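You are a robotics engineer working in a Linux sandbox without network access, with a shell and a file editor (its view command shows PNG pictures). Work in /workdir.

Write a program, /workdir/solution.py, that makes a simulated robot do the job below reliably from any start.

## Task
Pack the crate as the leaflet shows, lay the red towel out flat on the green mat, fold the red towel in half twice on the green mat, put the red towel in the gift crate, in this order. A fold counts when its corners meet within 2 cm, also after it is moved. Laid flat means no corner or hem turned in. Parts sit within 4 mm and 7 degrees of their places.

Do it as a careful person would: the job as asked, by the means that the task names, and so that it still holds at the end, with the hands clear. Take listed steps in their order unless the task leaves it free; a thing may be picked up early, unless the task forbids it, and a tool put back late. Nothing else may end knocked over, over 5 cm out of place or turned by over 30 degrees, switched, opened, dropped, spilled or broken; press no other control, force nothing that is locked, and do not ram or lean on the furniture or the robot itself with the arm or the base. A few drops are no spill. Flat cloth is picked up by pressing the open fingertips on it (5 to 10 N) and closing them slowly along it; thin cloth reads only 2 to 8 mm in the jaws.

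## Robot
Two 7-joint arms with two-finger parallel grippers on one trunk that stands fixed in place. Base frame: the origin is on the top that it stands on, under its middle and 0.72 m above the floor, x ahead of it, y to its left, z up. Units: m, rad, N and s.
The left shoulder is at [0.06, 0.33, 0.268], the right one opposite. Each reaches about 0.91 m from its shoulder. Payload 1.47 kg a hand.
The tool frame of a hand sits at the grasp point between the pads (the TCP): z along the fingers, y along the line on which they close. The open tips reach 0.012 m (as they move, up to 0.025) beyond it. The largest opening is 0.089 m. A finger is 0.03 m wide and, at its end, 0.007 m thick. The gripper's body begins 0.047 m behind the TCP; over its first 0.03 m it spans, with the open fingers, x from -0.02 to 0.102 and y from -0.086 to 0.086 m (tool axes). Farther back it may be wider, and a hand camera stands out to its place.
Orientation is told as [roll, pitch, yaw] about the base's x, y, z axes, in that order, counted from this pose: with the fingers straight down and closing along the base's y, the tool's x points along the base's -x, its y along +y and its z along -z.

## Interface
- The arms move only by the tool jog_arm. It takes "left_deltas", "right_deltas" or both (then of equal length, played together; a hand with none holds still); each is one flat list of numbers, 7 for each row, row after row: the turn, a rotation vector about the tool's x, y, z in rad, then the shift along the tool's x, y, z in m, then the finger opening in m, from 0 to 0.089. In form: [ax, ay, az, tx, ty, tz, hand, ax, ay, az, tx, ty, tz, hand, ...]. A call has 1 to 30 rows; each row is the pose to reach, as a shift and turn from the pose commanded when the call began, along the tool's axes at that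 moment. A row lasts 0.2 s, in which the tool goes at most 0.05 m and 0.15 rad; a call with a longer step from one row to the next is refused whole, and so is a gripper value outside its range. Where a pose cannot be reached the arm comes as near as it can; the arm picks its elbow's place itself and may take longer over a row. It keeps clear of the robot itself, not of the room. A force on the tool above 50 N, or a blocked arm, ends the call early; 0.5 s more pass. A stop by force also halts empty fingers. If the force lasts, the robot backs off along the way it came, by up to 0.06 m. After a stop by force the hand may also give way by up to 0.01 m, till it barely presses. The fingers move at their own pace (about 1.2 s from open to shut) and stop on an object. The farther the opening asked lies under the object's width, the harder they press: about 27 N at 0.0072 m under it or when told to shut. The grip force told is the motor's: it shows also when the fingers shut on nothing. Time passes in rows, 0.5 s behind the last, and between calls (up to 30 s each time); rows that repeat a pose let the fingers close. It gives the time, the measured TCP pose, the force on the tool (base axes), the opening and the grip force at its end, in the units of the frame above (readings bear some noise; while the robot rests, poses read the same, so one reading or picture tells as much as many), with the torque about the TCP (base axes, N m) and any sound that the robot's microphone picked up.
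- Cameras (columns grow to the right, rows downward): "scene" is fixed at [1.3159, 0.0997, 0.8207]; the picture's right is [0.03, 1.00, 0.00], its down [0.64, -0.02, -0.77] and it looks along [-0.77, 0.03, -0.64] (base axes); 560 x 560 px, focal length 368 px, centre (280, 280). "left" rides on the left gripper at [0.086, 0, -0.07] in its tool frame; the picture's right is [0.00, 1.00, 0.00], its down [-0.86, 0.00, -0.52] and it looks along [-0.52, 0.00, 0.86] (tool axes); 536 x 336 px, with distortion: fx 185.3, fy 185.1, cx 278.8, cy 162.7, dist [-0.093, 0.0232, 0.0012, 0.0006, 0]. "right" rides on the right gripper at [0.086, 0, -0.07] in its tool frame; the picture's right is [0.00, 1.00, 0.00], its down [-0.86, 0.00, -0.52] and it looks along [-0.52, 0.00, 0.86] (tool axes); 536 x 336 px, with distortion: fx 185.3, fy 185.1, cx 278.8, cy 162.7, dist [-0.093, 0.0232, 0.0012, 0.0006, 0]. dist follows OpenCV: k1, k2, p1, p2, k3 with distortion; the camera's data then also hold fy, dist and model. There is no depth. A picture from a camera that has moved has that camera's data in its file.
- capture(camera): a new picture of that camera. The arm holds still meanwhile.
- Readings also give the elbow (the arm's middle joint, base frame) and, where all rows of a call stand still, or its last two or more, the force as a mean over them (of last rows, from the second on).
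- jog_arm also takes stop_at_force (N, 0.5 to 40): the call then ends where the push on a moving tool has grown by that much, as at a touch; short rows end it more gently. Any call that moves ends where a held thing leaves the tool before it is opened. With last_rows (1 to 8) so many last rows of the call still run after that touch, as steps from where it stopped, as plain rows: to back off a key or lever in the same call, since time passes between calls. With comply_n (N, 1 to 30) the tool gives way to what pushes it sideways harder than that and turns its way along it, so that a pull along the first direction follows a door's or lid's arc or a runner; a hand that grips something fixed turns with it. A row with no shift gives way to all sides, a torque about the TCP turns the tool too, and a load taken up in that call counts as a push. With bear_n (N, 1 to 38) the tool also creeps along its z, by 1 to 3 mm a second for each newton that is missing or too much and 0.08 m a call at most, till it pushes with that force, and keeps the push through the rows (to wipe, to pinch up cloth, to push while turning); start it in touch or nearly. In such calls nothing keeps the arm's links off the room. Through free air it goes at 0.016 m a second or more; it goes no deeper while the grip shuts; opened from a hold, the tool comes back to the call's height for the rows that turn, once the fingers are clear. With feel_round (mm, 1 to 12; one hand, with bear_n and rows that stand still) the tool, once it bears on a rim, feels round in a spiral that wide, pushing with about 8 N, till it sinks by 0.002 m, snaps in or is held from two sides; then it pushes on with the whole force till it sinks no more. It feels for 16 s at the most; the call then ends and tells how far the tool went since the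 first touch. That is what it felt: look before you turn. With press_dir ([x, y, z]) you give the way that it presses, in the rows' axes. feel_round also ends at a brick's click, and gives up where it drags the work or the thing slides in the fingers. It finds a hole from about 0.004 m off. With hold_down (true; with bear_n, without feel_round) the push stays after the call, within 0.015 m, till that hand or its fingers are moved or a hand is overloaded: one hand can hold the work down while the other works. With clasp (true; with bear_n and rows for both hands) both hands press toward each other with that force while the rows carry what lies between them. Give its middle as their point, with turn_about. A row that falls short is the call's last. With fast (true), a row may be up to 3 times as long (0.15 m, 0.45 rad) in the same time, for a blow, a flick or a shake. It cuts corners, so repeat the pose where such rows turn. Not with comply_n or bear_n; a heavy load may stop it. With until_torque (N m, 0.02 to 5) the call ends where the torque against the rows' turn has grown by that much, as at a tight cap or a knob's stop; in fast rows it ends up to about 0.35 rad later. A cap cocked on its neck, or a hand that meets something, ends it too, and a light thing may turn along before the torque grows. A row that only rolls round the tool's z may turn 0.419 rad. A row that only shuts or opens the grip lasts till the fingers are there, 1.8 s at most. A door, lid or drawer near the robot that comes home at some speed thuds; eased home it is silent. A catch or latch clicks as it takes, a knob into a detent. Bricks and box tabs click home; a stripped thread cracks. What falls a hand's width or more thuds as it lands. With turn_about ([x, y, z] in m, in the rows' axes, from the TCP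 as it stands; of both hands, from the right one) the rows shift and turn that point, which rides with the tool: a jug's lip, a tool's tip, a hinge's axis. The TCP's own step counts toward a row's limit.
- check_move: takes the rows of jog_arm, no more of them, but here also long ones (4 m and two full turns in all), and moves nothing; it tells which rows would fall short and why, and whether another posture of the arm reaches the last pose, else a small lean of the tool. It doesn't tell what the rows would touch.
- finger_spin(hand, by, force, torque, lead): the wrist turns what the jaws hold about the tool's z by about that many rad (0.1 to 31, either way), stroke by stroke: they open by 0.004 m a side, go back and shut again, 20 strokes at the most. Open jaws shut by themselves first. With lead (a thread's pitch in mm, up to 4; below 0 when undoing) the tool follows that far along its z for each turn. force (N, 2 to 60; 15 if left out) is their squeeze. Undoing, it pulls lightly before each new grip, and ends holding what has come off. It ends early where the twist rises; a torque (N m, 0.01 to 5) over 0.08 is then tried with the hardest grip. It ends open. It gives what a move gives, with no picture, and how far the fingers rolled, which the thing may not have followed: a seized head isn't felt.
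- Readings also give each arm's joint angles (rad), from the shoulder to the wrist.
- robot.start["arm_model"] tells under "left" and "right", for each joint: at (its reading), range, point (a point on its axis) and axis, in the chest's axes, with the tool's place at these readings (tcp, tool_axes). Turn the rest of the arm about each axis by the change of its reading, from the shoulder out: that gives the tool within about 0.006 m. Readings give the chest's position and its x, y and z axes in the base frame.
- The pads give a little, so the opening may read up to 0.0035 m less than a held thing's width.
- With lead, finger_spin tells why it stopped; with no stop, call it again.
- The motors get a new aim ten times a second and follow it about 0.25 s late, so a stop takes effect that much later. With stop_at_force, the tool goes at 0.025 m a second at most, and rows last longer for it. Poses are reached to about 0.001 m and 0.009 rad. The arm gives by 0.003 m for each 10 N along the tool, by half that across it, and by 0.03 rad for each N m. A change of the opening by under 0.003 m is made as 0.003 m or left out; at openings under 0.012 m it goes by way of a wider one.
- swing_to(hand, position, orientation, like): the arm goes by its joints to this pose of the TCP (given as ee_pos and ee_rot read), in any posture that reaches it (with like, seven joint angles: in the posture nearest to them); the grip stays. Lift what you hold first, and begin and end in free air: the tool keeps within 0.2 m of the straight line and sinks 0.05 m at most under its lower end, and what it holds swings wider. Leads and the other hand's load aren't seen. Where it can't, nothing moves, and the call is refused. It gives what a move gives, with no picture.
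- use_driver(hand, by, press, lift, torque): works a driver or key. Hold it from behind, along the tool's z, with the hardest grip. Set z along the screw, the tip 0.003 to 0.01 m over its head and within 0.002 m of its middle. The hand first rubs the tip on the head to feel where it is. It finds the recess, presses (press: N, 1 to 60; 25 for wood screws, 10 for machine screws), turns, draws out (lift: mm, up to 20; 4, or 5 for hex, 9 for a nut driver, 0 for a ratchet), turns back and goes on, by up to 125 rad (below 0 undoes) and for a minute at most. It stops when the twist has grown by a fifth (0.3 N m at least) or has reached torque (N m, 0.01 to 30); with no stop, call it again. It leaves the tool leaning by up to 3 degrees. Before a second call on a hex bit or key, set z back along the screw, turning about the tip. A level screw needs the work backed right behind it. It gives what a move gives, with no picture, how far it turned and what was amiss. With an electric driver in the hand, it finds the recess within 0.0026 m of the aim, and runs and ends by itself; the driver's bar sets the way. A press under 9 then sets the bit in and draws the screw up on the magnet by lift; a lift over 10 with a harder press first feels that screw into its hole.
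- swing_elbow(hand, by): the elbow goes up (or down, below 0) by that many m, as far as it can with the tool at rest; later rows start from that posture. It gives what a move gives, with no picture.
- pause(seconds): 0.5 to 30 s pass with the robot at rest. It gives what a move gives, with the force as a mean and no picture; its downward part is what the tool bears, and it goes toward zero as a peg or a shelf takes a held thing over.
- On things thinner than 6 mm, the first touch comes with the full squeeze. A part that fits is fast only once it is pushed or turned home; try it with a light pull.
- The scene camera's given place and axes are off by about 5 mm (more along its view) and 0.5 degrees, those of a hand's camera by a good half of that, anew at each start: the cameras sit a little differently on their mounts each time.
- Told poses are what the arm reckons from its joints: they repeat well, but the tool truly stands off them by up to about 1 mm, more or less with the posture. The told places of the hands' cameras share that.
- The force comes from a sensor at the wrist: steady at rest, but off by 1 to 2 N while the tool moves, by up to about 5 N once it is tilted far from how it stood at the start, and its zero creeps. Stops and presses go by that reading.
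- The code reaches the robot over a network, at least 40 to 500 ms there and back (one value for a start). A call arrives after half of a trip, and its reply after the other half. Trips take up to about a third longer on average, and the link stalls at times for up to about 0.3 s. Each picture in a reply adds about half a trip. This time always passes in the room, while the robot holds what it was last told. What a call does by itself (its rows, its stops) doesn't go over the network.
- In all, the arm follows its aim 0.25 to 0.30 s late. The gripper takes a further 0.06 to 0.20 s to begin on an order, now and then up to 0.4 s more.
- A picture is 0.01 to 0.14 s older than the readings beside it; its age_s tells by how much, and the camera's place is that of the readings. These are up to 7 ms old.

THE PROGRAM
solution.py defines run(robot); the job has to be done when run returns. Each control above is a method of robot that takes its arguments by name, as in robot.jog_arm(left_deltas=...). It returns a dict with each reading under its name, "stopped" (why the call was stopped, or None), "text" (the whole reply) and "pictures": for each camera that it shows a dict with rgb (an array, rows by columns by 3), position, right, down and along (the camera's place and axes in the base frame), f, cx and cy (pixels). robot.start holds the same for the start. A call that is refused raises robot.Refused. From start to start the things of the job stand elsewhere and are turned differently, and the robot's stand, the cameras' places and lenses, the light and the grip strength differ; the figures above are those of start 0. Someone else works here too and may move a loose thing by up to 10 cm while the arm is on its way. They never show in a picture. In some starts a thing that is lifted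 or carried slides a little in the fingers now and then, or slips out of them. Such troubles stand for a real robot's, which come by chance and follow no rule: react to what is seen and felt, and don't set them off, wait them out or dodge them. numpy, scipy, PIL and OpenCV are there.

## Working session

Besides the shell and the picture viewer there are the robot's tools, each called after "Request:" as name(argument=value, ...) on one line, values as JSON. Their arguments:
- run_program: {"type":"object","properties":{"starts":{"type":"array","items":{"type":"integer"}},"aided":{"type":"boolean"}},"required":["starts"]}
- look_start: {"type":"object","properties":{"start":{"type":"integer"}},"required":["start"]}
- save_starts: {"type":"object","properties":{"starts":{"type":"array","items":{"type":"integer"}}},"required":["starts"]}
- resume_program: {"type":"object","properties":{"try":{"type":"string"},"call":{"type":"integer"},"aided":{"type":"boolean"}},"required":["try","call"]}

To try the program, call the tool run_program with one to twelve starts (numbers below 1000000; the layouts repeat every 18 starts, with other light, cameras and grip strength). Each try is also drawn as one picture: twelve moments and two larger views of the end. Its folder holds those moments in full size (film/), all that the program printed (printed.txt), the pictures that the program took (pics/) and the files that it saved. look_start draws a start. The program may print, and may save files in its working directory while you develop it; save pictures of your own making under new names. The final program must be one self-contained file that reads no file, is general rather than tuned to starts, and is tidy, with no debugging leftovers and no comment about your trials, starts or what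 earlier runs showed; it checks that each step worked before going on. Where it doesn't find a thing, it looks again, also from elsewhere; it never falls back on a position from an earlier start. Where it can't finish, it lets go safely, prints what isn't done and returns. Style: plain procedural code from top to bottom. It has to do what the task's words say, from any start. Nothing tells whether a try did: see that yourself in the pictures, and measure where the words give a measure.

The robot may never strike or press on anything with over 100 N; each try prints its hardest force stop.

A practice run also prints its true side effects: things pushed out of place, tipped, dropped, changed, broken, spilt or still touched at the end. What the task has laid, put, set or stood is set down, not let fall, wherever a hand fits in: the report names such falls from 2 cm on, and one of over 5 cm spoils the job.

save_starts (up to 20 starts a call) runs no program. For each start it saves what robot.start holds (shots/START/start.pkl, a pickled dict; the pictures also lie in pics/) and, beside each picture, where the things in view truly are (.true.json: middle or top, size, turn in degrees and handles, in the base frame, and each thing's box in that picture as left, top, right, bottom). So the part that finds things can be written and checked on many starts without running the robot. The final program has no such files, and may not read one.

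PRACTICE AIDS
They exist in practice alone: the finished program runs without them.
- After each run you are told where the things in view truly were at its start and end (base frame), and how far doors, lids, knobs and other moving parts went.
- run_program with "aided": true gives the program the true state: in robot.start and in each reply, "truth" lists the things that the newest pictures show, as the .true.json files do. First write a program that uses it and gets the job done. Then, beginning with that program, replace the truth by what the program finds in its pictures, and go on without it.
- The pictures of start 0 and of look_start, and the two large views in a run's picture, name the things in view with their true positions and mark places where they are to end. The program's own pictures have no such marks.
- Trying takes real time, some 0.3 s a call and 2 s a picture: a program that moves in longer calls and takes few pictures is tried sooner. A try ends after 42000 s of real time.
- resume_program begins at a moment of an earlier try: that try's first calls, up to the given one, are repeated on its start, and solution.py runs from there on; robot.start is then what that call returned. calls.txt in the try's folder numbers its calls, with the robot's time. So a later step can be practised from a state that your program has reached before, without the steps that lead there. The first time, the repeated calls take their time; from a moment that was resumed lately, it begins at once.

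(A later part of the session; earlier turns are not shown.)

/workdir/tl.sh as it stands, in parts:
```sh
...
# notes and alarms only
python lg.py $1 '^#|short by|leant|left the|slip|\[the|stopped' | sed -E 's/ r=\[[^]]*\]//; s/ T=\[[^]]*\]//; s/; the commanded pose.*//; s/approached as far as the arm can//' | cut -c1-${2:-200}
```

```bash
cd /workdir; cp final.py solution.py; for s in 1008 1009 2023 2005; do echo == $s; sed -E 's/ T=\[[^]]*\]//g; s/ r=\[[^]]*\]//g; s/ g=[0-9.-]*//g; s/approached as far as the arm can//' runs/153_start$s/log.txt | cut -c1-330; done
```

```text
== 1008
# PACKED
1 jog_a t=4.4 (3) l n=19 p=[0.3778, 0.2291, 0.2775] F=[0.2, -0.5, 0.4] w=0.0888 q=[-0.22, -0.66, 0.52, 2.44, 0.15, 1.19, 0.96]  
2 swing t=5.7 (1) l n=0 p=[0.3785, 0.2299, 0.2774] F=[0.4, 0.0, 0.1] w=0.0888 q=[0.18, -0.58, 0.21, 2.44, -0.08, 1.18, 1.16] {'by': 0.3} ['left hand out of reach, : row 1']
3 pause t=7.3 (1) l n=0 p=[0.3785, 0.2298, 0.2775] F=[0.3, 0.1, 0.0] w=0.0888 q=[0.17, -0.58, 0.21, 2.44, -0.08, 1.18, 1.16] {'seconds': 1.0} 
3 pause t=7.3 (1) r n=0 p=[0.4477, -0.4292, 0.2596] F=[-0.3, -0.1, 0.1] w=0.0888 q=[-0.85, -0.3, 0.54, 2.21, 0.16, 1.19, 2.75] {'seconds': 1.0} 
4 jog_a t=10.9 (3) l n=15 p=[0.1135, 0.4236, 0.0732] F=[-0.4, 0.0, 0.4] w=0.0 q=[-0.36, -0.8, -0.9, 3.0, -0.51, 1.32, 0.15]  
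5 swing t=12.3 (1) l n=0 p=[0.1137, 0.4245, 0.073] F=[0.1, -0.4, 0.0] w=0.0 q=[-0.85, -0.6, -0.29, 3.03, -0.13, 1.2, -0.19] {'by': 0.3} ['left hand out of reach, : row 1']
6 pause t=13.9 (1) l n=0 p=[0.1137, 0.4247, 0.0732] F=[0.0, -0.3, -0.1] w=0.0 q=[-0.85, -0.6, -0.29, 3.03, -0.13, 1.2, -0.19] {'seconds': 1.0} 
6 pause t=13.9 (1) r n=0 p=[0.4477, -0.4292, 0.2596] F=[-0.3, 0.1, 0.0] w=0.0888 q=[-0.85, -0.3, 0.54, 2.21, 0.16, 1.19, 2.75] {'seconds': 1.0} 
7 jog_a t=15.3 (1) l n=4 p=[0.0953, 0.4233, 0.061] F=[0.4, -0.1, 0.0] w=0.0 q=[-0.91, -0.59, -0.33, 3.07, -0.2, 1.16, -0.23]  
8 jog_a t=16.6 (1) l n=3 p=[0.0916, 0.4245, 0.0491] F=[0.3, -0.1, 0.0] w=0.0 q=[-0.92, -0.53, -0.34, 3.08, -0.22, 1.09, -0.24]  
9 jog_a t=18.6 (2) l n=7 p=[0.1156, 0.424, 0.0387] F=[-0.4, 0.3, 0.2] w=0.0 q=[-0.82, -0.42, -0.32, 3.06, -0.13, 1.0, -0.2]  
10 jog_a t=20.6 (2) l n=10 p=[0.1155, 0.4239, 0.0318] F=[0.3, -0.2, 0.6] w=0.0 q=[-0.82, -0.38, -0.33, 3.06, -0.12, 0.95, -0.21] {'stop_at_force': 2.0} ["stopped in row 7 (left hand): the force on the tool changed by as much as was asked; the commanded pose now lies on the row's line, as far along as the tool got"]
11 jog_a t=22.2 (1) l n=5 p=[0.1011, 0.4248, 0.0318] F=[3.9, -0.7, 3.7] w=0.0 q=[-0.87, -0.41, -0.35, 3.08, -0.18, 0.96, -0.23] {'bear_n': 3.0, 'press_dir': [np.float64(0.450561813299129), np.float64(-0.16383802813306328), np.float64(0.877582561890373)]} 
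# drawn left (159,-86,0) (170,-96,0) True ('(-57,32,1) (61,25,1) (-82,10,58) (-159,33,1)', 0.21, 0.073)
12 jog_a t=23.2 (1) l n=2 p=[0.1118, 0.4497, 0.0831] F=[0.1, -0.4, -0.3] w=0.0 q=[-0.86, -0.53, -0.32, 2.95, -0.16, 1.21, -0.22]  
13 jog_a t=24.7 (1) l n=4 p=[0.1642, 0.5675, 0.1197] F=[0.0, 0.0, 0.0] w=0.0 q=[-0.78, -0.12, -0.36, 2.49, -0.05, 1.27, -0.32]  
# OK open_tip
14 jog_a t=26.9 (2) l n=7 p=[0.129, 0.412, 0.0719] F=[-0.1, -0.1, 0.2] w=0.0 q=[-0.74, -0.6, -0.22, 3.04, -0.09, 1.19, -0.05]  
15 jog_a t=28.1 (1) l n=4 p=[0.1183, 0.413, 0.0654] F=[0.1, 0.0, -0.1] w=0.0 q=[-0.78, -0.6, -0.23, 3.07, -0.13, 1.17, -0.07]  ["left hand out of reach, : row 3 (row 3: the arm would meet the robot's body; short by 0.004 m and 0.0 rad)"]
16 jog_a t=28.9 (1) l n=3 p=[0.1183, 0.4129, 0.0654] F=[0.1, 0.0, 0.0] w=0.0 q=[-0.78, -0.6, -0.23, 3.07, -0.13, 1.17, -0.07]  ["left hand out of reach, : row 1 (row 1: the arm would meet the robot's body; short by 0.004 m and 0.0 rad)"]
17 jog_a t=31.2 (2) l n=8 p=[0.1291, 0.4131, 0.0383] F=[-0.1, -0.1, -0.1] w=0.0 q=[-0.73, -0.43, -0.24, 3.07, -0.09, 0.99, -0.06]  
18 jog_a t=33.0 (2) l n=10 p=[0.1294, 0.4135, 0.0318] F=[0.0, -0.2, 0.5] w=0.0 q=[-0.72, -0.39, -0.24, 3.07, -0.09, 0.95, -0.07] {'stop_at_force': 2.0} ["stopped in row 6 (left hand): the force on the tool changed by as much as was asked; the commanded pose now lies on the row's line, as far along as the tool got"]
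19 jog_a t=34.7 (2) l n=5 p=[0.1156, 0.4135, 0.0317] F=[3.4, 0.3, 3.4] w=0.0 q=[-0.78, -0.43, -0.26, 3.1, -0.14, 0.96, -0.09] {'bear_n': 3.0, 'press_dir': [np.float64(0.4714109437267745), np.float64(-0.08729587161235905), np.float64(0.877582561890373)]} 
# drawn left (143,-83,0) (153,-94,0) True ('(-57,32,1) (61,25,1) (-82,10,58) (-159,33,1)', 0.21, 0.073)
20 jog_a t=35.7 (1) l n=2 p=[0.1302, 0.4363, 0.0837] F=[0.4, -0.1, 0.3] w=0.0 q=[-0.76, -0.55, -0.24, 2.97, -0.12, 1.21, -0.08]  
21 jog_a t=37.1 (1) l n=4 p=[0.2044, 0.5472, 0.1176] F=[0.1, 0.0, -0.1] w=0.0 q=[-0.7, -0.12, -0.28, 2.49, -0.03, 1.26, -0.16]  
# OK open_tip
22 jog_a t=39.0 (2) l n=6 p=[0.1004, 0.434, 0.0724] F=[0.1, 0.4, 0.0] w=0.0 q=[-0.89, -0.6, -0.42, 3.02, -0.2, 1.2, -0.27]  
23 swing t=40.1 (1) l n=0 p=[0.1005, 0.4347, 0.072] F=[0.2, -0.2, 0.3] w=0.0 q=[-1.09, -0.56, -0.18, 3.02, -0.07, 1.18, -0.39] {'by': 0.3} ['left hand out of reach, : row 1']
24 pause t=41.7 (2) l n=0 p=[0.1006, 0.4348, 0.0721] F=[0.4, 0.0, 0.2] w=0.0 q=[-1.09, -0.56, -0.18, 3.02, -0.07, 1.18, -0.38] {'seconds': 1.0} 
24 pause t=41.7 (2) r n=0 p=[0.4477, -0.4292, 0.2596] F=[-0.1, -0.2, -0.1] w=0.0888 q=[-0.85, -0.3, 0.54, 2.21, 0.16, 1.19, 2.75] {'seconds': 1.0} 
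25 jog_a t=43.1 (1) l n=4 p=[0.0818, 0.434, 0.0605] F=[0.5, -0.2, 0.4] w=0.0 q=[-1.15, -0.55, -0.22, 3.05, -0.14, 1.13, -0.43]  
26 jog_a t=44.3 (1) l n=3 p=[0.0764, 0.4338, 0.0488] F=[0.4, -0.1, 0.1] w=0.0 q=[-1.16, -0.49, -0.24, 3.07, -0.16, 1.07, -0.44]  
27 jog_a t=46.4 (2) l n=7 p=[0.101, 0.4346, 0.0393] F=[0.1, -0.2, 0.0] w=0.0 q=[-1.07, -0.4, -0.2, 3.05, -0.07, 0.99, -0.39]  
28 jog_a t=48.4 (2) l n=10 p=[0.1011, 0.4349, 0.0315] F=[0.5, 0.1, 0.7] w=0.0 q=[-1.06, -0.36, -0.21, 3.05, -0.07, 0.94, -0.4] {'stop_at_force': 2.0} ["stopped in row 7 (left hand): the force on the tool changed by as much as was asked; the commanded pose now lies on the row's line, as far along as the tool got"]
29 jog_a t=50.0 (2) l n=5 p=[0.0864, 0.4351, 0.0315] F=[3.6, 0.5, 3.7] w=0.0 q=[-1.11, -0.38, -0.24, 3.06, -0.12, 0.95, -0.43] {'bear_n': 3.0, 'press_dir': [np.float64(0.42212153195140917), np.float64(-0.22729333322586695), np.float64(0.877582561890373)]} 
# drawn left (175,-87,0) (185,-98,0) True ('(-57,32,1) (61,25,1) (-82,10,58) (-159,33,1)', 0.21, 0.073)
30 jog_a t=51.1 (1) l n=2 p=[0.0941, 0.4625, 0.0837] F=[0.2, 0.0, -0.2] w=0.0 q=[-1.1, -0.49, -0.22, 2.93, -0.11, 1.19, -0.42]  
31 jog_a t=52.5 (1) l n=4 p=[0.1249, 0.582, 0.1196] F=[0.2, -0.2, 0.3] w=0.0 q=[-1.04, -0.12, -0.26, 2.48, -0.04, 1.27, -0.48]  
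# OK open_tip
# END 1 min 09:17
== 1009
== 2023
# PACKED
1 jog_a t=5.5 (4) r n=24 p=[0.3782, -0.415, 0.3397] F=[0.3, -0.2, 0.0] w=0.0887 q=[-0.31, -0.5, 0.04, 2.19, 0.02, 1.46, -0.02]  
2 jog_a t=11.8 (5) l n=27 p=[0.5648, 0.1344, 0.8429] F=[0.2, 0.7, -1.1] w=0.0887 q=[0.64, -0.1, -0.35, 1.19, 0.74, 0.65, -0.68]  
3 jog_a t=15.5 (3) r n=14 p=[0.4401, 0.0197, 0.4437] F=[-3.1, 1.8, 2.5] w=0.0887 q=[1.07, -0.38, -0.19, 2.59, 0.33, -0.51, -0.34]  
4 jog_a t=16.9 (1) r n=3 p=[0.4987, 0.0744, 0.5037] F=[-3.4, 1.8, 1.8] w=0.0887 q=[1.18, -0.08, -0.41, 2.28, 0.03, -0.66, -0.06]  
5 jog_a t=19.4 (2) r n=8 p=[0.6094, 0.1752, 0.5037] F=[-3.5, 1.7, 2.2] w=0.0887 q=[0.98, 0.43, -0.36, 1.66, -0.18, -0.54, 0.31]  
6 jog_a t=24.3 (4) l n=16 p=[0.5459, 0.1613, 0.3838] F=[-0.2, 0.7, 0.3] w=0.0 q=[0.7, 0.17, -0.42, 1.41, 0.07, 1.58, -1.13]  
6 jog_a t=24.3 (4) r n=16 p=[0.5939, -0.1658, 0.3837] F=[-0.2, 0.0, -0.2] w=0.0 q=[-0.56, 0.64, 1.42, 1.22, -0.65, 1.72, -1.05]  
7 swing t=26.3 (2) r n=0 p=[0.5945, -0.1653, 0.3836] F=[-0.1, 0.1, -0.2] w=0.0 q=[0.04, 0.29, 0.33, 1.25, -0.09, 1.56, -1.36] {'by': 0.3} ['right hand out of reach, : row 1']
8 pause t=28.1 (1) l n=0 p=[0.5458, 0.1616, 0.3834] F=[-0.1, 0.3, -0.2] w=0.0 q=[0.7, 0.17, -0.42, 1.41, 0.07, 1.58, -1.13] {'seconds': 1.0} 
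8 pause t=28.1 (1) r n=0 p=[0.5945, -0.1655, 0.3832] F=[-0.3, -0.1, 0.0] w=0.0 q=[0.04, 0.29, 0.33, 1.25, -0.09, 1.56, -1.36] {'seconds': 1.0} 
# OK hold_out
9 jog_a t=33.9 (5) l n=25 p=[0.735, 0.1246, 0.3528] F=[0.0, 0.0, 0.0] w=0.0 q=[0.58, 0.42, -0.37, 1.38, 0.2, 0.83, -1.24]  
9 jog_a t=33.9 (5) r n=25 p=[0.5544, -0.0839, 0.3529] F=[0.1, 0.1, -0.1] w=0.0 q=[0.16, 0.29, 0.38, 1.34, -0.11, 1.53, -1.19]  
10 jog_a t=39.8 (5) l n=25 p=[0.7357, 0.1242, 0.0635] F=[0.3, 0.4, 0.3] w=0.0 q=[0.5, 0.88, -0.29, 1.31, 0.31, 0.79, -1.29]  
10 jog_a t=39.8 (5) r n=25 p=[0.5546, -0.0854, 0.0626] F=[0.0, -0.1, 0.0] w=0.0 q=[0.17, 0.51, 0.32, 1.89, -0.22, 0.78, -1.11]  
11 jog_a t=41.4 (1) r n=1 p=[0.5544, -0.0853, 0.0626] F=[-0.1, 0.0, 0.1] w=0.04 q=[0.17, 0.51, 0.32, 1.89, -0.22, 0.78, -1.11]  
12 jog_a t=42.8 (1) r n=3 p=[0.5544, -0.0857, 0.133] F=[-0.1, -0.2, -0.4] w=0.04 q=[0.14, 0.39, 0.35, 1.84, -0.17, 0.94, -1.14]  
13 jog_a t=44.6 (1) l n=1 p=[0.735, 0.1247, 0.0629] F=[0.0, 0.1, 0.3] w=0.04 q=[0.5, 0.88, -0.29, 1.31, 0.31, 0.78, -1.29]  
14 jog_a t=46.2 (1) l n=3 p=[0.7216, 0.1284, 0.1321] F=[-0.2, 0.0, 0.0] w=0.04 q=[0.54, 0.74, -0.35, 1.36, 0.3, 0.88, -1.29]  
15 jog_a t=50.0 (3) r n=15 p=[0.5532, -0.2471, 0.3399] F=[0.0, 0.1, -0.3] w=0.04 q=[0.03, 0.07, 0.14, 1.64, -0.01, 1.43, 0.01]  
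# OK put_down
# END 1 min 09:17
== 2005
# PACKED
1 jog_a t=3.7 (3) r n=16 p=[0.5018, -0.354, 0.3281] F=[0.1, -0.5, 0.2] w=0.0889 q=[-2.53, -1.7, 0.51, 1.74, 1.54, 2.64, 3.06]  ['right hand out of reach, : row 9 (row 9: joint 7 at its end (1 is at the shoulder); short by 0.007 m and 0.017 rad)']
2 swing t=12.0 (7) r n=0 p=[0.5017, -0.3541, 0.3278] F=[0.2, -0.1, -0.1] w=0.0889 q=[-2.57, -0.68, 1.92, 1.21, -2.51, -1.65, 0.48]  
3 pause t=13.6 (1) l n=0 p=[0.4165, 0.201, 0.2432] F=[0.0, 0.0, 0.0] w=0.0889 q=[1.26, -0.46, -0.8, 2.3, -0.35, 1.2, -2.49] {'seconds': 1.0} 
3 pause t=13.6 (1) r n=0 p=[0.5017, -0.3541, 0.3281] F=[0.2, 0.0, 0.0] w=0.0889 q=[-2.57, -0.68, 1.91, 1.21, -2.51, -1.65, 0.48] {'seconds': 1.0} 
4 jog_a t=14.5 (1) r n=1 p=[0.5017, -0.3541, 0.3281] F=[0.1, -0.1, -0.1] w=0.0889 q=[-2.57, -0.68, 1.91, 1.21, -2.51, -1.65, 0.48]  
5 jog_a t=15.3 (1) r n=1 p=[0.5016, -0.3541, 0.3281] F=[0.1, -0.1, -0.1] w=0.0889 q=[-2.57, -0.68, 1.91, 1.21, -2.51, -1.65, 0.48]  
6 swing t=19.6 (3) r n=0 p=[0.5016, -0.3536, 0.3281] F=[0.0, -0.2, 0.0] w=0.0889 q=[-0.05, -0.12, -0.0, 1.89, -0.0, 1.38, -2.21]  
7 pause t=21.2 (1) l n=0 p=[0.4165, 0.2009, 0.2432] F=[0.2, 0.1, -0.1] w=0.0889 q=[1.26, -0.46, -0.8, 2.3, -0.35, 1.2, -2.49] {'seconds': 1.0} 
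7 pause t=21.2 (1) r n=0 p=[0.5017, -0.354, 0.328] F=[0.0, -0.2, -0.2] w=0.0889 q=[-0.05, -0.12, -0.0, 1.89, -0.0, 1.38, -2.2] {'seconds': 1.0} 
8 jog_a t=25.3 (3) r n=17 p=[0.553, -0.2474, 0.3405] F=[0.0, -0.1, -0.2] w=0.0889 q=[0.04, 0.08, 0.13, 1.63, -0.01, 1.44, 0.01]  
# OK stand_by
9 jog_a t=26.3 (1) r n=1 p=[0.5529, -0.2477, 0.3403] F=[0.0, -0.2, -0.1] w=0.0889 q=[0.04, 0.08, 0.13, 1.63, -0.01, 1.44, 0.0]  
# OK stand_by
10 jog_a t=27.1 (1) r n=1 p=[0.5535, -0.247, 0.3401] F=[0.1, -0.1, -0.1] w=0.0889 q=[0.04, 0.08, 0.13, 1.62, -0.01, 1.44, 0.0]  
# OK stand_by
11 jog_a t=28.2 (1) r n=2 p=[0.5528, -0.2464, 0.39] F=[0.1, -0.2, -0.1] w=0.0889 q=[0.05, 0.1, 0.13, 1.45, -0.01, 1.58, 0.01]  
12 jog_a t=29.0 (1) r n=1 p=[0.5529, -0.2465, 0.39] F=[0.1, -0.1, 0.0] w=0.0889 q=[0.05, 0.1, 0.13, 1.45, -0.01, 1.58, 0.01]  
13 swing t=30.0 (1) r n=0 p=[0.5528, -0.2465, 0.39] F=[0.1, -0.3, 0.0] w=0.0889 q=[0.05, 0.1, 0.13, 1.45, -0.01, 1.58, 0.01]  
14 pause t=31.6 (1) l n=0 p=[0.4165, 0.2009, 0.2432] F=[0.1, 0.2, -0.1] w=0.0889 q=[1.26, -0.46, -0.8, 2.3, -0.35, 1.2, -2.49] {'seconds': 1.0} 
14 pause t=31.6 (1) r n=0 p=[0.5529, -0.2465, 0.39] F=[0.0, -0.1, 0.0] w=0.0889 q=[0.05, 0.1, 0.13, 1.45, -0.01, 1.58, 0.01] {'seconds': 1.0} 
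15 jog_a t=33.7 (2) r n=7 p=[0.378, -0.4153, 0.3396] F=[-0.3, -0.4, 0.2] w=0.0889 q=[-0.16, -0.51, -0.08, 2.2, -0.04, 1.45, 0.04]  
# OK park
# END 0 min 09:16sed: can't read runs/153_start1009/log.txt: No such file or directory
```

```bash
cd /workdir; grep "^#" runs/151_start2002/log.txt | tail -32 | cut -c1-170; cd dev; sed -e '/^    r=\[\]/,$d' t53.py > t55.py; echo "    print(out[:8],round(top_skew(cells,cl,p)*1e3),end='; ')" >> t55.py; python t55.py
```

```text
# spread (-15,25,0) [0.3935 0.2746] 1.0 0.0032
# map ('(195,-96,1) (-199,-121,17) (-221,144,1) (169,173,11)', 0.99, 0.02)
# map ('(195,-96,1) (-199,-121,17) (-221,144,1) (169,173,11)', 0.99, 0.02)
# gaps [7 4 1 5] [  4   3   1 -29]
# spread (-15,25,0) [0.3935 0.2746] 1.0 0.0032
# FLAT ('(195,-96,1) (-199,-121,17) (-221,144,1) (169,173,11)', 0.99, 0.02)
# gathered left (163,40,0) 0.0023 18.3
# gathered right (-193,10,0) 0.0023 25.8
# ONCE ('(179,80,8) (-216,77,1) (-219,76,2) (174,76,15)', 0.49, 0.027)
# crate [  36.1556  658.5707 5495.0468] 0.99
# map ('(-225,75,1) (-216,77,1) (-220,72,2) (-191,74,6)', 0.26, 0.026)
# FOLD (-126,17,0) [ 0.0022 -0.0013] 0.991 ('(-216,77,1) (-4,-6,2) (25,-4,6) (-9,-2,1)', 34, 0.026)
# pat (-216,69,0) 0.0032 [-0.3 -0.4  2.3]
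# map ('(-226,76,1) (-216,77,1) (-220,73,2) (-191,73,7)', 0.26, 0.025)
# FOLD (-126,16,0) [ 0.0012 -0.0009] 0.994 ('(-216,77,1) (-4,-4,2) (25,-4,7) (-10,-1,1)', 36, 0.025)
# edge (-30,20,0) 0.02
# gathered left (-36,20,0) 0.005 26.0
# SEE 0.295 ('(-88,103,1) (-4,-5,2) (26,-1,5) (-8,-3,1)', 35, 0.048) 0.005
# SEE 0.185 ('(39,119,1) (-4,-4,2) (25,-3,5) (-10,-1,1)', 36, 0.084) 0.005
# SEE 0.065 ('(152,120,1) (-5,-5,2) (25,-4,6) (-9,-2,1)', 35, 0.084) 0.005
# SEE -0.025 ('(267,120,44) (-1,-1,48) (18,-3,29) (-5,-1,54)', 34, 0.069) 0.005
# SEE -0.072 ('(283,116,3) (-3,0,8) (25,-1,8) (-6,-1,9)', 31, 0.049) 0.005
# SEE -0.089 ('(298,117,3) (-2,-1,8) (26,-2,8) (-6,-2,9)', 33, 0.035) 0.005
# crate [  34.5841  660.5917 5499.4313] 0.97
# FOLD (396,60,0) [ 0.005 -0.001] 0.996 ('(300,117,3) (-3,-1,8) (26,-2,8) (-6,-2,9)', 33, 0.031)
# slide (297,118,8) [0.002 0.   ] 0.91
# pat (303,109,0) 0.006 [-0.2 -1.1  2.4]
# crate [  34.4577  660.3616 5499.5315] 0.95
# FOLD (396,60,0) [ 0.0048 -0.0017] 0.997 ('(300,117,3) (-3,-1,4) (27,-3,7) (-6,-1,5)', 33, 0.029)
# slide (294,106,8) [0.006 0.012] 0.92
# STOWED
# END 40 min 07:32
150 2000 -2; 150 2001 0; 150 2003 1; 150 2004 -1; 150 2006 0; 150 2008 -3; 150 2009 -2; 150 2010 0; 150 2011 -3; 151 2000 1; 151 2002 4; 151 2006 -1; 151 2007 0; 151 2011 0; 152 2012 0; 152 2014 17; 152 2015 0; 152 2016 -1; 152 2018 1; 152 2019 -1; 152 2020 0; 152 2022 -1; 
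```

```bash
cd /workdir; mkdir -p bak/154; cp src/*.py bak/154/; python verbose.py 48; python -c "import ast;ast.parse(open('solution.py').read())"; tail -8 solution.py
```

```text
def part(name): return [(t['centre'],t['yaw'],t['tilt'],t['foot_top_z'][0]) for t in thing(name.replace("first ","").replace("second ",""))]
job=run
def run(robot):
    T0[0]=time.time()
    try: job(Spy(robot))
    except Exception as e:
        print('CRASH',repr(e)); note('FAILED',repr(e),[(x.name,x.lineno) for x in traceback.extract_tb(e.__traceback__)][1:7])
    note('END',round((time.time()-T0[0])/60),'min',time.strftime('%H:%M'))
```

Request:
run_program(starts=[2021,2024,2025,2026,2027,2028,2029,2030,2031,2032,2033,2034], aided=false)

```text
start 2021: the program ran to its end; ended at 1219 s after 630 calls; force stops 0; side effects: none; picture: runs/154_start2021/film.png
truly, at the start (base frame, m): long divider middle [0.544, 0.056, 0.031], turned -135.0 degrees; short divider middle [0.47, 0.067, 0.031], turned -135.0 degrees; short divider middle [0.428, 0.11, 0.031], turned -135.0 degrees; greeting board middle [0.527, 0.166, 0.049], turned 135.0 degrees; tea tin middle [0.586, -0.022, 0.035], turned -142.0 degrees; candle tin middle [0.58, 0.261, 0.031], turned -117.0 degrees; cocoa tin middle [0.718, 0.091, 0.033], turned 60.0 degrees; red towel middle [0.299, 0.305, 0.024], its own corners [[0.327, 0.315, 0.004], [0.226, 0.309, 0.004], [0.358, 0.266, 0.037], [0.448, 0.267, 0.004]], 23% lying open; green mat top [0.29, 0.368, 0.003], turned 135.0 degrees; gift crate top [0.064, 0.686, 0.005], turned 135.0 degrees; gift crate leaflet middle [0.391, -0.132, 0.133], turned 136.0 degrees
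truly, at the end (base frame, m): long divider middle [-0.004, 0.619, 0.03], turned 135.0 degrees; short divider middle [0.0, 0.567, 0.03], turned -135.0 degrees; short divider middle [-0.056, 0.621, 0.03], turned -135.0 degrees; greeting board middle [-0.064, 0.557, 0.065], turned -45.0 degrees; tea tin middle [0.024, 0.533, 0.04], turned 21.0 degrees; candle tin middle [-0.033, 0.59, 0.036], turned 11.0 degrees; cocoa tin middle [-0.089, 0.647, 0.038], turned -144.0 degrees; red towel middle [0.07, 0.689, 0.01], its own corners [[0.183, 0.662, 0.014], [0.18, 0.665, 0.007], [0.18, 0.667, 0.006], [0.138, 0.709, 0.024]], 25% lying open; green mat top [0.29, 0.368, 0.003], turned 135.0 degrees; gift crate top [0.063, 0.688, 0.005], turned 135.0 degrees; gift crate middle [0.031, 0.656, 0.021], turned 135.0 degrees; gift crate leaflet middle [0.391, -0.132, 0.133], turned 136.0 degrees
Once more: stopped in row 5 (left hand): the held thing left the tool; the commanded pose is now the measured one
Once more: the fingers met something at the long divider
Once more: the fingers met something at the long divider
Once more: stopped in row 6 (left hand): the held thing left the tool; the commanded pose is now the measured one
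Once more: the fingers met something at the long divider
Once more: stopped in row 4 (left hand): the held thing left the tool; the commanded pose is now the measured one

start 2024: the program ran to its end; ended at 1076 s after 521 calls; force stops 0; side effects: none; picture: runs/154_start2024/film.png
truly, at the start (base frame, m): long divider middle [0.544, 0.056, 0.031], turned -135.0 degrees; short divider middle [0.47, 0.067, 0.031], turned -135.0 degrees; short divider middle [0.428, 0.11, 0.031], turned -135.0 degrees; greeting board middle [0.527, 0.166, 0.049], turned 135.0 degrees; tea tin middle [0.624, 0.257, 0.035], turned -10.0 degrees; candle tin middle [0.757, 0.058, 0.031], turned -79.0 degrees; cocoa tin middle [0.55, -0.033, 0.033], turned 14.0 degrees; red towel middle [0.258, 0.347, 0.027], its own corners [[0.285, 0.37, 0.005], [0.183, 0.369, 0.004], [0.299, 0.282, 0.043], [0.373, 0.28, 0.004]], 21% lying open; green mat top [0.29, 0.368, 0.003], turned 135.0 degrees; gift crate top [0.064, 0.686, 0.005], turned 135.0 degrees; gift crate leaflet middle [0.374, -0.138, 0.133], turned 139.0 degrees
truly, at the end (base frame, m): long divider middle [-0.005, 0.618, 0.03], turned -45.0 degrees; short divider middle [-0.001, 0.566, 0.03], turned -135.0 degrees; short divider middle [-0.057, 0.621, 0.03], turned -135.0 degrees; greeting board middle [-0.066, 0.555, 0.065], turned -45.0 degrees; tea tin middle [0.024, 0.532, 0.04], turned 132.0 degrees; candle tin middle [-0.033, 0.589, 0.036], turned 76.0 degrees; cocoa tin middle [-0.089, 0.645, 0.038], turned -176.0 degrees; red towel middle [0.06, 0.686, 0.01], its own corners [[0.17, 0.654, 0.016], [0.177, 0.664, 0.008], [0.176, 0.666, 0.006], [0.154, 0.679, 0.013]], 25% lying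 open; green mat top [0.29, 0.368, 0.003], turned 135.0 degrees; gift crate top [0.063, 0.686, 0.005], turned 135.0 degrees; gift crate middle [0.031, 0.654, 0.021], turned 135.0 degrees; gift crate leaflet middle [0.374, -0.138, 0.133], turned 139.0 degrees

start 2025: the program ran to its end; ended at 420 s after 246 calls; force stops 0; side effects: none; picture: runs/154_start2025/film.png
truly, at the start (base frame, m): long divider middle [0.544, 0.056, 0.031], turned -135.0 degrees; short divider middle [0.47, 0.067, 0.031], turned -135.0 degrees; short divider middle [0.428, 0.11, 0.031], turned -135.0 degrees; greeting board middle [0.527, 0.166, 0.049], turned 135.0 degrees; tea tin middle [0.614, 0.022, 0.035], turned -127.0 degrees; candle tin middle [0.75, 0.1, 0.031], turned 111.0 degrees; cocoa tin middle [0.626, 0.264, 0.033], turned -144.0 degrees; red towel middle [0.357, 0.331, 0.022], its own corners [[0.366, 0.36, 0.01], [0.264, 0.35, 0.004], [0.426, 0.299, 0.045], [0.482, 0.302, 0.004]], 24% lying open; green mat top [0.29, 0.368, 0.003], turned 135.0 degrees; gift crate top [0.064, 0.686, 0.005], turned 135.0 degrees; gift crate leaflet middle [0.344, -0.117, 0.133], turned 139.0 degrees
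truly, at the end (base frame, m): long divider middle [0.566, 0.037, 0.014], turned -135.0 degrees; short divider middle [0.47, 0.067, 0.031], turned -135.0 degrees; short divider middle [0.428, 0.11, 0.031], turned -135.0 degrees; greeting board middle [0.527, 0.166, 0.049], turned 135.0 degrees; tea tin middle [0.618, 0.018, 0.035], turned -126.0 degrees; candle tin middle [0.75, 0.1, 0.031], turned 111.0 degrees; cocoa tin middle [0.626, 0.264, 0.033], turned -144.0 degrees; red towel middle [0.357, 0.331, 0.022], its own corners [[0.366, 0.36, 0.01], [0.264, 0.35, 0.004], [0.426, 0.299, 0.045], [0.482, 0.302, 0.004]], 24% lying open; green mat top [0.29, 0.368, 0.003], turned 135.0 degrees; gift crate top [0.064, 0.686, 0.005], turned 135.0 degrees; gift crate middle [0.032, 0.654, 0.021], turned 135.0 degrees; gift crate leaflet middle [0.344, -0.117, 0.133], turned 139.0 degrees
Once more: stopped in row 6 (left hand): the held thing left the tool; the commanded pose is now the measured one
Once more: the left arm does not reach that far
Once more: the long divider lies out of reach
Once more: the left arm does not reach that far
Once more: the long divider lies out of reach
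Once more: the long divider lies out of reach
Once more: the long divider lies out of reach
Once more: the long divider lies out of reach
Once more: the long divider lies out of reach
Not done: packing the crate, and spreading, folding and packing the towel (the long divider lies out of reach).

start 2026: the program ran to its end; ended at 915 s after 493 calls; force stops 0; side effects: none; picture: runs/154_start2026/film.png
truly, at the start (base frame, m): long divider middle [0.544, 0.056, 0.031], turned -135.0 degrees; short divider middle [0.47, 0.067, 0.031], turned -135.0 degrees; short divider middle [0.428, 0.11, 0.031], turned -135.0 degrees; greeting board middle [0.527, 0.166, 0.049], turned 135.0 degrees; tea tin middle [0.698, 0.023, 0.035], turned -17.0 degrees; candle tin middle [0.696, 0.172, 0.031], turned -133.0 degrees; cocoa tin middle [0.628, 0.218, 0.033], turned 141.0 degrees; red towel middle [0.251, 0.411, 0.026], its own corners [[0.287, 0.428, 0.011], [0.181, 0.509, 0.004], [0.306, 0.351, 0.048], [0.359, 0.316, 0.004]], 22% lying open; green mat top [0.29, 0.368, 0.003], turned 135.0 degrees; gift crate top [0.064, 0.686, 0.005], turned 135.0 degrees; gift crate middle [0.032, 0.654, 0.021], turned 135.0 degrees
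truly, at the end (base frame, m): long divider middle [-0.016, 0.599, 0.03], turned -46.0 degrees; short divider middle [-0.013, 0.548, 0.03], turned -136.0 degrees; short divider middle [-0.068, 0.604, 0.03], turned -136.0 degrees; greeting board middle [0.527, 0.166, 0.049], turned 135.0 degrees; tea tin middle [0.282, 0.196, 0.038], turned -58.0 degrees; candle tin middle [0.696, 0.172, 0.031], turned -133.0 degrees; cocoa tin middle [0.628, 0.218, 0.033], turned 141.0 degrees; red towel middle [0.251, 0.411, 0.026], its own corners [[0.287, 0.428, 0.011], [0.181, 0.509, 0.004], [0.306, 0.351, 0.048], [0.359, 0.316, 0.004]], 22% lying open; green mat top [0.29, 0.368, 0.003], turned 135.0 degrees; gift crate top [0.053, 0.667, 0.005], turned 134.0 degrees; gift crate middle [0.021, 0.635, 0.021], turned 134.0 degrees; gift crate leaflet middle [0.331, -0.102, 0.133], turned 136.0 degrees
Once more: stopped in row 12 (left hand): the held thing left the tool; the commanded pose is now the measured one
Once more: the second short divider did not go in
Once more: the fingers missed the tea tin
Once more: the left hand cannot set the tea tin down there
Once more: the left hand cannot set the tea tin down there
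Not done: packing the crate, and spreading, folding and packing the towel (stopped in row 5 (left hand): the held thing left the tool; the commanded pose is now the measured one).

start 2027: the program ran to its end; ended at 1064 s after 573 calls; force stops 0; side effects: none; picture: runs/154_start2027/film.png
truly, at the start (base frame, m): long divider middle [0.544, 0.056, 0.031], turned -135.0 degrees; short divider middle [0.47, 0.067, 0.031], turned -135.0 degrees; short divider middle [0.428, 0.11, 0.031], turned -135.0 degrees; greeting board middle [0.527, 0.166, 0.049], turned 135.0 degrees; tea tin middle [0.659, 0.03, 0.035], turned 150.0 degrees; candle tin middle [0.73, 0.131, 0.031], turned -124.0 degrees; cocoa tin middle [0.61, 0.228, 0.033], turned -100.0 degrees; red towel middle [0.32, 0.317, 0.025], its own corners [[0.353, 0.324, 0.004], [0.224, 0.372, 0.004], [0.358, 0.242, 0.044], [0.442, 0.239, 0.004]], 21% lying open; green mat top [0.29, 0.368, 0.003], turned 135.0 degrees; gift crate top [0.064, 0.686, 0.005], turned 135.0 degrees; gift crate leaflet middle [0.384, -0.145, 0.133], turned 136.0 degrees
truly, at the end (base frame, m): long divider middle [-0.006, 0.62, 0.03], turned -44.0 degrees; short divider middle [-0.001, 0.569, 0.03], turned -134.0 degrees; short divider middle [-0.057, 0.623, 0.03], turned -134.0 degrees; greeting board middle [-0.066, 0.557, 0.065], turned -44.0 degrees; tea tin middle [0.024, 0.535, 0.04], turned 54.0 degrees; candle tin middle [-0.035, 0.589, 0.036], turned 28.0 degrees; cocoa tin middle [-0.091, 0.646, 0.038], turned -155.0 degrees; red towel middle [0.06, 0.692, 0.009], its own corners [[0.173, 0.669, 0.012], [0.168, 0.666, 0.012], [0.173, 0.668, 0.014], [0.169, 0.67, 0.006]], 26%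 lying open; green mat top [0.29, 0.368, 0.003], turned 135.0 degrees; gift crate top [0.062, 0.688, 0.005], turned 136.0 degrees; gift crate leaflet middle [0.384, -0.145, 0.133], turned 136.0 degrees; gift crate middle [0.031, 0.656, 0.021], turned 136.0 degrees
Once more: the tea tin is not where it was
Once more: stopped in row 25 (left hand): the held thing left the tool; the commanded pose is now the measured one

start 2028: the program ran to its end; ended at 641 s after 322 calls; force stops 0; side effects: none; picture: runs/154_start2028/film.png
truly, at the start (base frame, m): long divider middle [0.544, 0.056, 0.031], turned -135.0 degrees; short divider middle [0.47, 0.067, 0.031], turned -135.0 degrees; short divider middle [0.428, 0.11, 0.031], turned -135.0 degrees; greeting board middle [0.527, 0.166, 0.049], turned 135.0 degrees; tea tin middle [0.547, -0.038, 0.035], turned 168.0 degrees; candle tin middle [0.695, 0.024, 0.031], turned 128.0 degrees; cocoa tin middle [0.612, 0.247, 0.033], turned -96.0 degrees; red towel middle [0.29, 0.318, 0.024], its own corners [[0.321, 0.336, 0.004], [0.21, 0.337, 0.004], [0.337, 0.259, 0.027], [0.419, 0.232, 0.004]], 23% lying open; green mat top [0.29, 0.368, 0.003], turned 135.0 degrees; gift crate top [0.064, 0.686, 0.005], turned 135.0 degrees; gift crate leaflet middle [0.379, -0.135, 0.133], turned 139.0 degrees
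truly, at the end (base frame, m): long divider middle [-0.004, 0.618, 0.03], turned -45.0 degrees; short divider middle [0.47, 0.067, 0.031], turned -135.0 degrees; short divider middle [0.408, 0.129, 0.015], turned -135.0 degrees; greeting board middle [0.527, 0.166, 0.049], turned 135.0 degrees; tea tin middle [0.547, -0.038, 0.035], turned 168.0 degrees; candle tin middle [0.695, 0.024, 0.031], turned 128.0 degrees; cocoa tin middle [0.612, 0.247, 0.033], turned -96.0 degrees; red towel middle [0.29, 0.318, 0.024], its own corners [[0.321, 0.336, 0.004], [0.21, 0.337, 0.004], [0.337, 0.259, 0.027], [0.419, 0.232, 0.004]], 23% lying open; green mat top [0.29, 0.368, 0.003], turned 135.0 degrees; gift crate top [0.064, 0.686, 0.005], turned 135.0 degrees; gift crate middle [0.032, 0.654, 0.021], turned 135.0 degrees; gift crate leaflet middle [0.379, -0.135, 0.133], turned 139.0 degrees
Once more: stopped in row 5 (left hand): the held thing left the tool; the commanded pose is now the measured one
Once more: the fingers met something at the first short divider
Once more: the fingers met something at the first short divider
Once more: the fingers met something at the first short divider
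Once more: the fingers met something at the first short divider
Once more: the fingers met something at the first short divider
Once more: the fingers met something at the first short divider
Once more: the fingers met something at the first short divider
Once more: the fingers met something at the first short divider
Not done: packing the crate, and spreading, folding and packing the towel (the fingers met something at the first short divider).

start 2029: the program ran to its end; ended at 931 s after 465 calls; force stops 0; side effects: none; picture: runs/154_start2029/film.png
truly, at the start (base frame, m): long divider middle [0.544, 0.057, 0.031], turned -135.0 degrees; short divider middle [0.47, 0.067, 0.031], turned -135.0 degrees; short divider middle [0.428, 0.11, 0.031], turned -135.0 degrees; greeting board middle [0.527, 0.166, 0.049], turned 135.0 degrees; tea tin middle [0.661, 0.059, 0.035], turned -73.0 degrees; candle tin middle [0.694, 0.203, 0.031], turned -126.0 degrees; cocoa tin middle [0.61, 0.27, 0.033], turned -108.0 degrees; red towel middle [0.269, 0.386, 0.025], its own corners [[0.279, 0.375, 0.004], [0.181, 0.463, 0.009], [0.311, 0.311, 0.047], [0.346, 0.314, 0.004]], 20% lying open; green mat top [0.29, 0.368, 0.003], turned 135.0 degrees; gift crate top [0.064, 0.686, 0.005], turned 135.0 degrees; gift crate leaflet middle [0.409, -0.148, 0.133], turned 136.0 degrees
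truly, at the end (base frame, m): long divider middle [-0.005, 0.619, 0.03], turned -44.0 degrees; short divider middle [-0.001, 0.567, 0.03], turned -134.0 degrees; short divider middle [-0.056, 0.622, 0.03], turned -134.0 degrees; greeting board middle [-0.067, 0.554, 0.065], turned -44.0 degrees; tea tin middle [0.025, 0.533, 0.04], turned 87.0 degrees; candle tin middle [-0.032, 0.59, 0.036], turned 19.0 degrees; cocoa tin middle [-0.09, 0.646, 0.038], turned 33.0 degrees; red towel middle [0.063, 0.694, 0.009], its own corners [[0.176, 0.677, 0.008], [0.174, 0.673, 0.014], [0.176, 0.674, 0.017], [0.174, 0.677, 0.006]], 25% lying open; green mat top [0.29, 0.368, 0.003], turned 135.0 degrees; gift crate top [0.062, 0.688, 0.005], turned 136.0 degrees; gift crate leaflet middle [0.409, -0.148, 0.133], turned 136.0 degrees; gift crate middle [0.031, 0.656, 0.021], turned 136.0 degrees

start 2030: the program ran to its end; ended at 1038 s after 537 calls; force stops 0; side effects: none; picture: runs/154_start2030/film.png
truly, at the start (base frame, m): long divider middle [0.544, 0.056, 0.031], turned -135.0 degrees; short divider middle [0.47, 0.067, 0.031], turned -135.0 degrees; short divider middle [0.428, 0.11, 0.031], turned -135.0 degrees; greeting board middle [0.527, 0.166, 0.049], turned 135.0 degrees; tea tin middle [0.607, 0.26, 0.035], turned 34.0 degrees; candle tin middle [0.764, 0.031, 0.031], turned -167.0 degrees; cocoa tin middle [0.657, 0.188, 0.033], turned 3.0 degrees; red towel middle [0.329, 0.382, 0.025], its own corners [[0.359, 0.404, 0.008], [0.248, 0.409, 0.004], [0.371, 0.319, 0.042], [0.462, 0.299, 0.004]], 23% lying open; gift crate top [0.064, 0.686, 0.005], turned 135.0 degrees; gift crate leaflet middle [0.383, -0.117, 0.133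], turned 135.0 degrees
truly, at the end (base frame, m): long divider middle [-0.006, 0.619, 0.03], turned -45.0 degrees; short divider middle [-0.002, 0.567, 0.03], turned -134.0 degrees; short divider middle [-0.058, 0.622, 0.03], turned -134.0 degrees; greeting board middle [-0.068, 0.555, 0.065], turned -45.0 degrees; tea tin middle [0.023, 0.533, 0.04], turned -154.0 degrees; candle tin middle [-0.035, 0.591, 0.036], turned -99.0 degrees; cocoa tin middle [-0.088, 0.646, 0.038], turned 151.0 degrees; red towel middle [0.062, 0.694, 0.009], its own corners [[0.174, 0.664, 0.021], [0.173, 0.675, 0.01], [0.174, 0.677, 0.008], [0.169, 0.673, 0.022]], 26% lying open; green mat top [0.29, 0.368, 0.003], turned 135.0 degrees; gift crate top [0.062, 0.688, 0.005], turned 135.0 degrees; gift crate middle [0.031, 0.656, 0.021], turned 135.0 degrees; gift crate leaflet middle [0.383, -0.117, 0.133], turned 135.0 degrees

start 2031: the program ran to its end; ended at 934 s after 495 calls; force stops 0; side effects: none; picture: runs/154_start2031/film.png
truly, at the start (base frame, m): long divider middle [0.544, 0.056, 0.031], turned -135.0 degrees; short divider middle [0.47, 0.067, 0.031], turned -135.0 degrees; short divider middle [0.428, 0.11, 0.031], turned -135.0 degrees; greeting board middle [0.527, 0.166, 0.049], turned 135.0 degrees; tea tin middle [0.567, 0.003, 0.035], turned 98.0 degrees; candle tin middle [0.682, 0.178, 0.031], turned -45.0 degrees; cocoa tin middle [0.608, 0.266, 0.033], turned 116.0 degrees; red towel middle [0.324, 0.374, 0.022], its own corners [[0.344, 0.394, 0.006], [0.254, 0.425, 0.004], [0.362, 0.321, 0.033], [0.409, 0.277, 0.004]], 27% lying open; green mat top [0.29, 0.368, 0.003], turned 135.0 degrees; gift crate top [0.064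, 0.686, 0.005], turned 135.0 degrees; gift crate leaflet middle [0.378, -0.154, 0.133], turned 140.0 degrees
truly, at the end (base frame, m): long divider middle [-0.004, 0.619, 0.03], turned -44.0 degrees; short divider middle [0.0, 0.567, 0.03], turned -135.0 degrees; short divider middle [-0.057, 0.622, 0.03], turned -135.0 degrees; greeting board middle [-0.067, 0.555, 0.065], turned -44.0 degrees; tea tin middle [0.026, 0.533, 0.04], turned -95.0 degrees; candle tin middle [-0.032, 0.589, 0.036], turned 104.0 degrees; cocoa tin middle [-0.09, 0.647, 0.038], turned -103.0 degrees; red towel middle [0.059, 0.692, 0.009], its own corners [[0.169, 0.666, 0.021], [0.169, 0.671, 0.006], [0.172, 0.669, 0.008], [0.168, 0.665, 0.01]], 26% lying open; green mat top [0.29, 0.368, 0.003], turned 135.0 degrees; gift crate top [0.063, 0.688, 0.005], turned 136.0 degrees; gift crate leaflet middle [0.378, -0.154, 0.133], turned 140.0 degrees; gift crate middle [0.031, 0.656, 0.021], turned 136.0 degrees

start 2032: the program ran to its end; ended at 1075 s after 455 calls; force stops 0; side effects: gc towel is still touched; picture: runs/154_start2032/film.png
truly, at the start (base frame, m): long divider middle [0.544, 0.057, 0.031], turned -135.0 degrees; short divider middle [0.47, 0.067, 0.031], turned -135.0 degrees; short divider middle [0.428, 0.11, 0.031], turned -135.0 degrees; greeting board middle [0.527, 0.166, 0.049], turned 135.0 degrees; tea tin middle [0.686, 0.038, 0.035], turned 82.0 degrees; candle tin middle [0.783, 0.156, 0.031], turned 81.0 degrees; cocoa tin middle [0.554, -0.029, 0.033], turned -95.0 degrees; red towel middle [0.318, 0.314, 0.026], its own corners [[0.338, 0.298, 0.004], [0.244, 0.392, 0.004], [0.335, 0.247, 0.035], [0.406, 0.223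, 0.004]], 22% lying open; green mat top [0.29, 0.368, 0.003], turned 135.0 degrees; gift crate top [0.064, 0.686, 0.005], turned 135.0 degrees; gift crate leaflet middle [0.41, -0.147, 0.133], turned 136.0 degrees
truly, at the end (base frame, m): long divider middle [-0.005, 0.618, 0.03], turned -45.0 degrees; short divider middle [-0.001, 0.566, 0.03], turned -135.0 degrees; short divider middle [-0.056, 0.622, 0.03], turned -135.0 degrees; greeting board middle [-0.066, 0.557, 0.065], turned -45.0 degrees; tea tin middle [0.025, 0.532, 0.04], turned -119.0 degrees; candle tin middle [-0.032, 0.588, 0.036], turned -130.0 degrees; cocoa tin middle [-0.088, 0.647, 0.038], turned 73.0 degrees; red towel middle [0.391, 0.288, 0.008], its own corners [[0.507, 0.256, 0.009], [0.496, 0.27, 0.004], [0.499, 0.264, 0.004], [0.488, 0.246, 0.004]], 25% lying open; green mat top [0.29, 0.368, 0.003], turned 135.0 degrees; gift crate top [0.064, 0.686, 0.005], turned 135.0 degrees; gift crate leaflet middle [0.41, -0.147, 0.133], turned 136.0 degrees; gift crate middle [0.032, 0.655, 0.021], turned 135.0 degrees
Once more: stopped in row 4 (left hand): the held thing left the tool; the commanded pose is now the measured one
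CRASH TimeoutError('practice time is up')

start 2033: the program ran to its end; ended at 998 s after 500 calls; force stops 0; side effects: none; picture: runs/154_start2033/film.png
truly, at the start (base frame, m): long divider middle [0.544, 0.057, 0.031], turned -135.0 degrees; short divider middle [0.47, 0.067, 0.031], turned -135.0 degrees; short divider middle [0.428, 0.11, 0.031], turned -135.0 degrees; greeting board middle [0.527, 0.166, 0.049], turned 135.0 degrees; tea tin middle [0.575, -0.041, 0.035], turned 79.0 degrees; candle tin middle [0.65, 0.231, 0.031], turned -139.0 degrees; cocoa tin middle [0.563, 0.267, 0.033], turned 103.0 degrees; red towel middle [0.26, 0.365, 0.026], its own corners [[0.28, 0.358, 0.004], [0.183, 0.413, 0.004], [0.295, 0.301, 0.034], [0.329, 0.28, 0.004]], 23% lying open; green mat top [0.29, 0.368, 0.003], turned 135.0 degrees; gift crate top [0.064, 0.686, 0.005], turned 135.0 degrees; gift crate leaflet middle [0.383, -0.149, 0.133], turned 137.0 degrees
truly, at the end (base frame, m): long divider middle [-0.005, 0.619, 0.03], turned -45.0 degrees; short divider middle [-0.001, 0.567, 0.03], turned -135.0 degrees; short divider middle [-0.056, 0.622, 0.03], turned -135.0 degrees; greeting board middle [-0.066, 0.556, 0.065], turned -45.0 degrees; tea tin middle [0.025, 0.533, 0.04], turned -111.0 degrees; candle tin middle [-0.031, 0.59, 0.036], turned 4.0 degrees; cocoa tin middle [-0.089, 0.647, 0.038], turned -144.0 degrees; red towel middle [0.059, 0.69, 0.009], its own corners [[0.168, 0.664, 0.011], [0.167, 0.659, 0.012], [0.171, 0.66, 0.014], [0.169, 0.665, 0.007]], 26% lying open; green mat top [0.29, 0.368, 0.003], turned 135.0 degrees; gift crate top [0.063, 0.687, 0.005], turned 135.0 degrees; gift crate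 leaflet middle [0.383, -0.149, 0.133], turned 137.0 degrees; gift crate middle [0.031, 0.655, 0.021], turned 135.0 degrees

start 2034: the program ran to its end; ended at 1746 s after 939 calls; force stops 0; side effects: none; picture: runs/154_start2034/film.png
truly, at the start (base frame, m): long divider middle [0.544, 0.056, 0.031], turned -135.0 degrees; short divider middle [0.47, 0.067, 0.031], turned -135.0 degrees; short divider middle [0.428, 0.11, 0.031], turned -135.0 degrees; greeting board middle [0.527, 0.166, 0.049], turned 135.0 degrees; tea tin middle [0.68, 0.007, 0.035], turned -120.0 degrees; candle tin middle [0.754, 0.131, 0.031], turned 161.0 degrees; cocoa tin middle [0.668, 0.228, 0.033], turned 122.0 degrees; red towel middle [0.336, 0.376, 0.029], its own corners [[0.353, 0.35, 0.004], [0.265, 0.429, 0.004], [0.355, 0.317, 0.061], [0.426, 0.279, 0.004]], 21% lying open; green mat top [0.29, 0.368, 0.003], turned 135.0 degrees; gift crate top [0.064, 0.686, 0.005], turned 135.0 degrees; gift crate leaflet middle [0.383, -0.144, 0.133], turned 133.0 degrees
truly, at the end (base frame, m): long divider middle [-0.003, 0.618, 0.03], turned -45.0 degrees; short divider middle [0.0, 0.567, 0.03], turned -135.0 degrees; short divider middle [-0.055, 0.622, 0.03], turned -135.0 degrees; greeting board middle [0.288, 0.197, 0.046], turned -135.0 degrees; tea tin middle [0.026, 0.533, 0.04], turned 41.0 degrees; candle tin middle [-0.033, 0.589, 0.036], turned -52.0 degrees; cocoa tin middle [-0.088, 0.645, 0.038], turned -113.0 degrees; red towel middle [0.336, 0.376, 0.029], its own corners [[0.353, 0.35, 0.004], [0.265, 0.429, 0.004], [0.355, 0.317, 0.061], [0.426, 0.279, 0.004]], 21% lying open; green mat top [0.29, 0.368, 0.003], turned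 135.0 degrees; gift crate top [0.065, 0.686, 0.005], turned 135.0 degrees; gift crate leaflet middle [0.383, -0.144, 0.133], turned 133.0 degrees; gift crate middle [0.033, 0.654, 0.021], turned 135.0 degrees
Once more: stopped in row 12 (left hand): the held thing left the tool; the commanded pose is now the measured one
Once more: stopped in row 28 (left hand): the held thing left the tool; the commanded pose is now the measured one
Once more: stopped in row 4 (left hand): the held thing left the tool; the commanded pose is now the measured one
Once more: the fingers missed the greeting board
Once more: stopped in row 5 (left hand): the held thing left the tool; the commanded pose is now the measured one
Once more: the greeting board could not be stood up
Once more: the greeting board was not found
Once more: the greeting board was not found
Once more: the greeting board was not found
Once more: the greeting board was not found
Once more: the greeting board was not found
Not done: packing the crate, and spreading, folding and packing the towel (the greeting board was not found).
```

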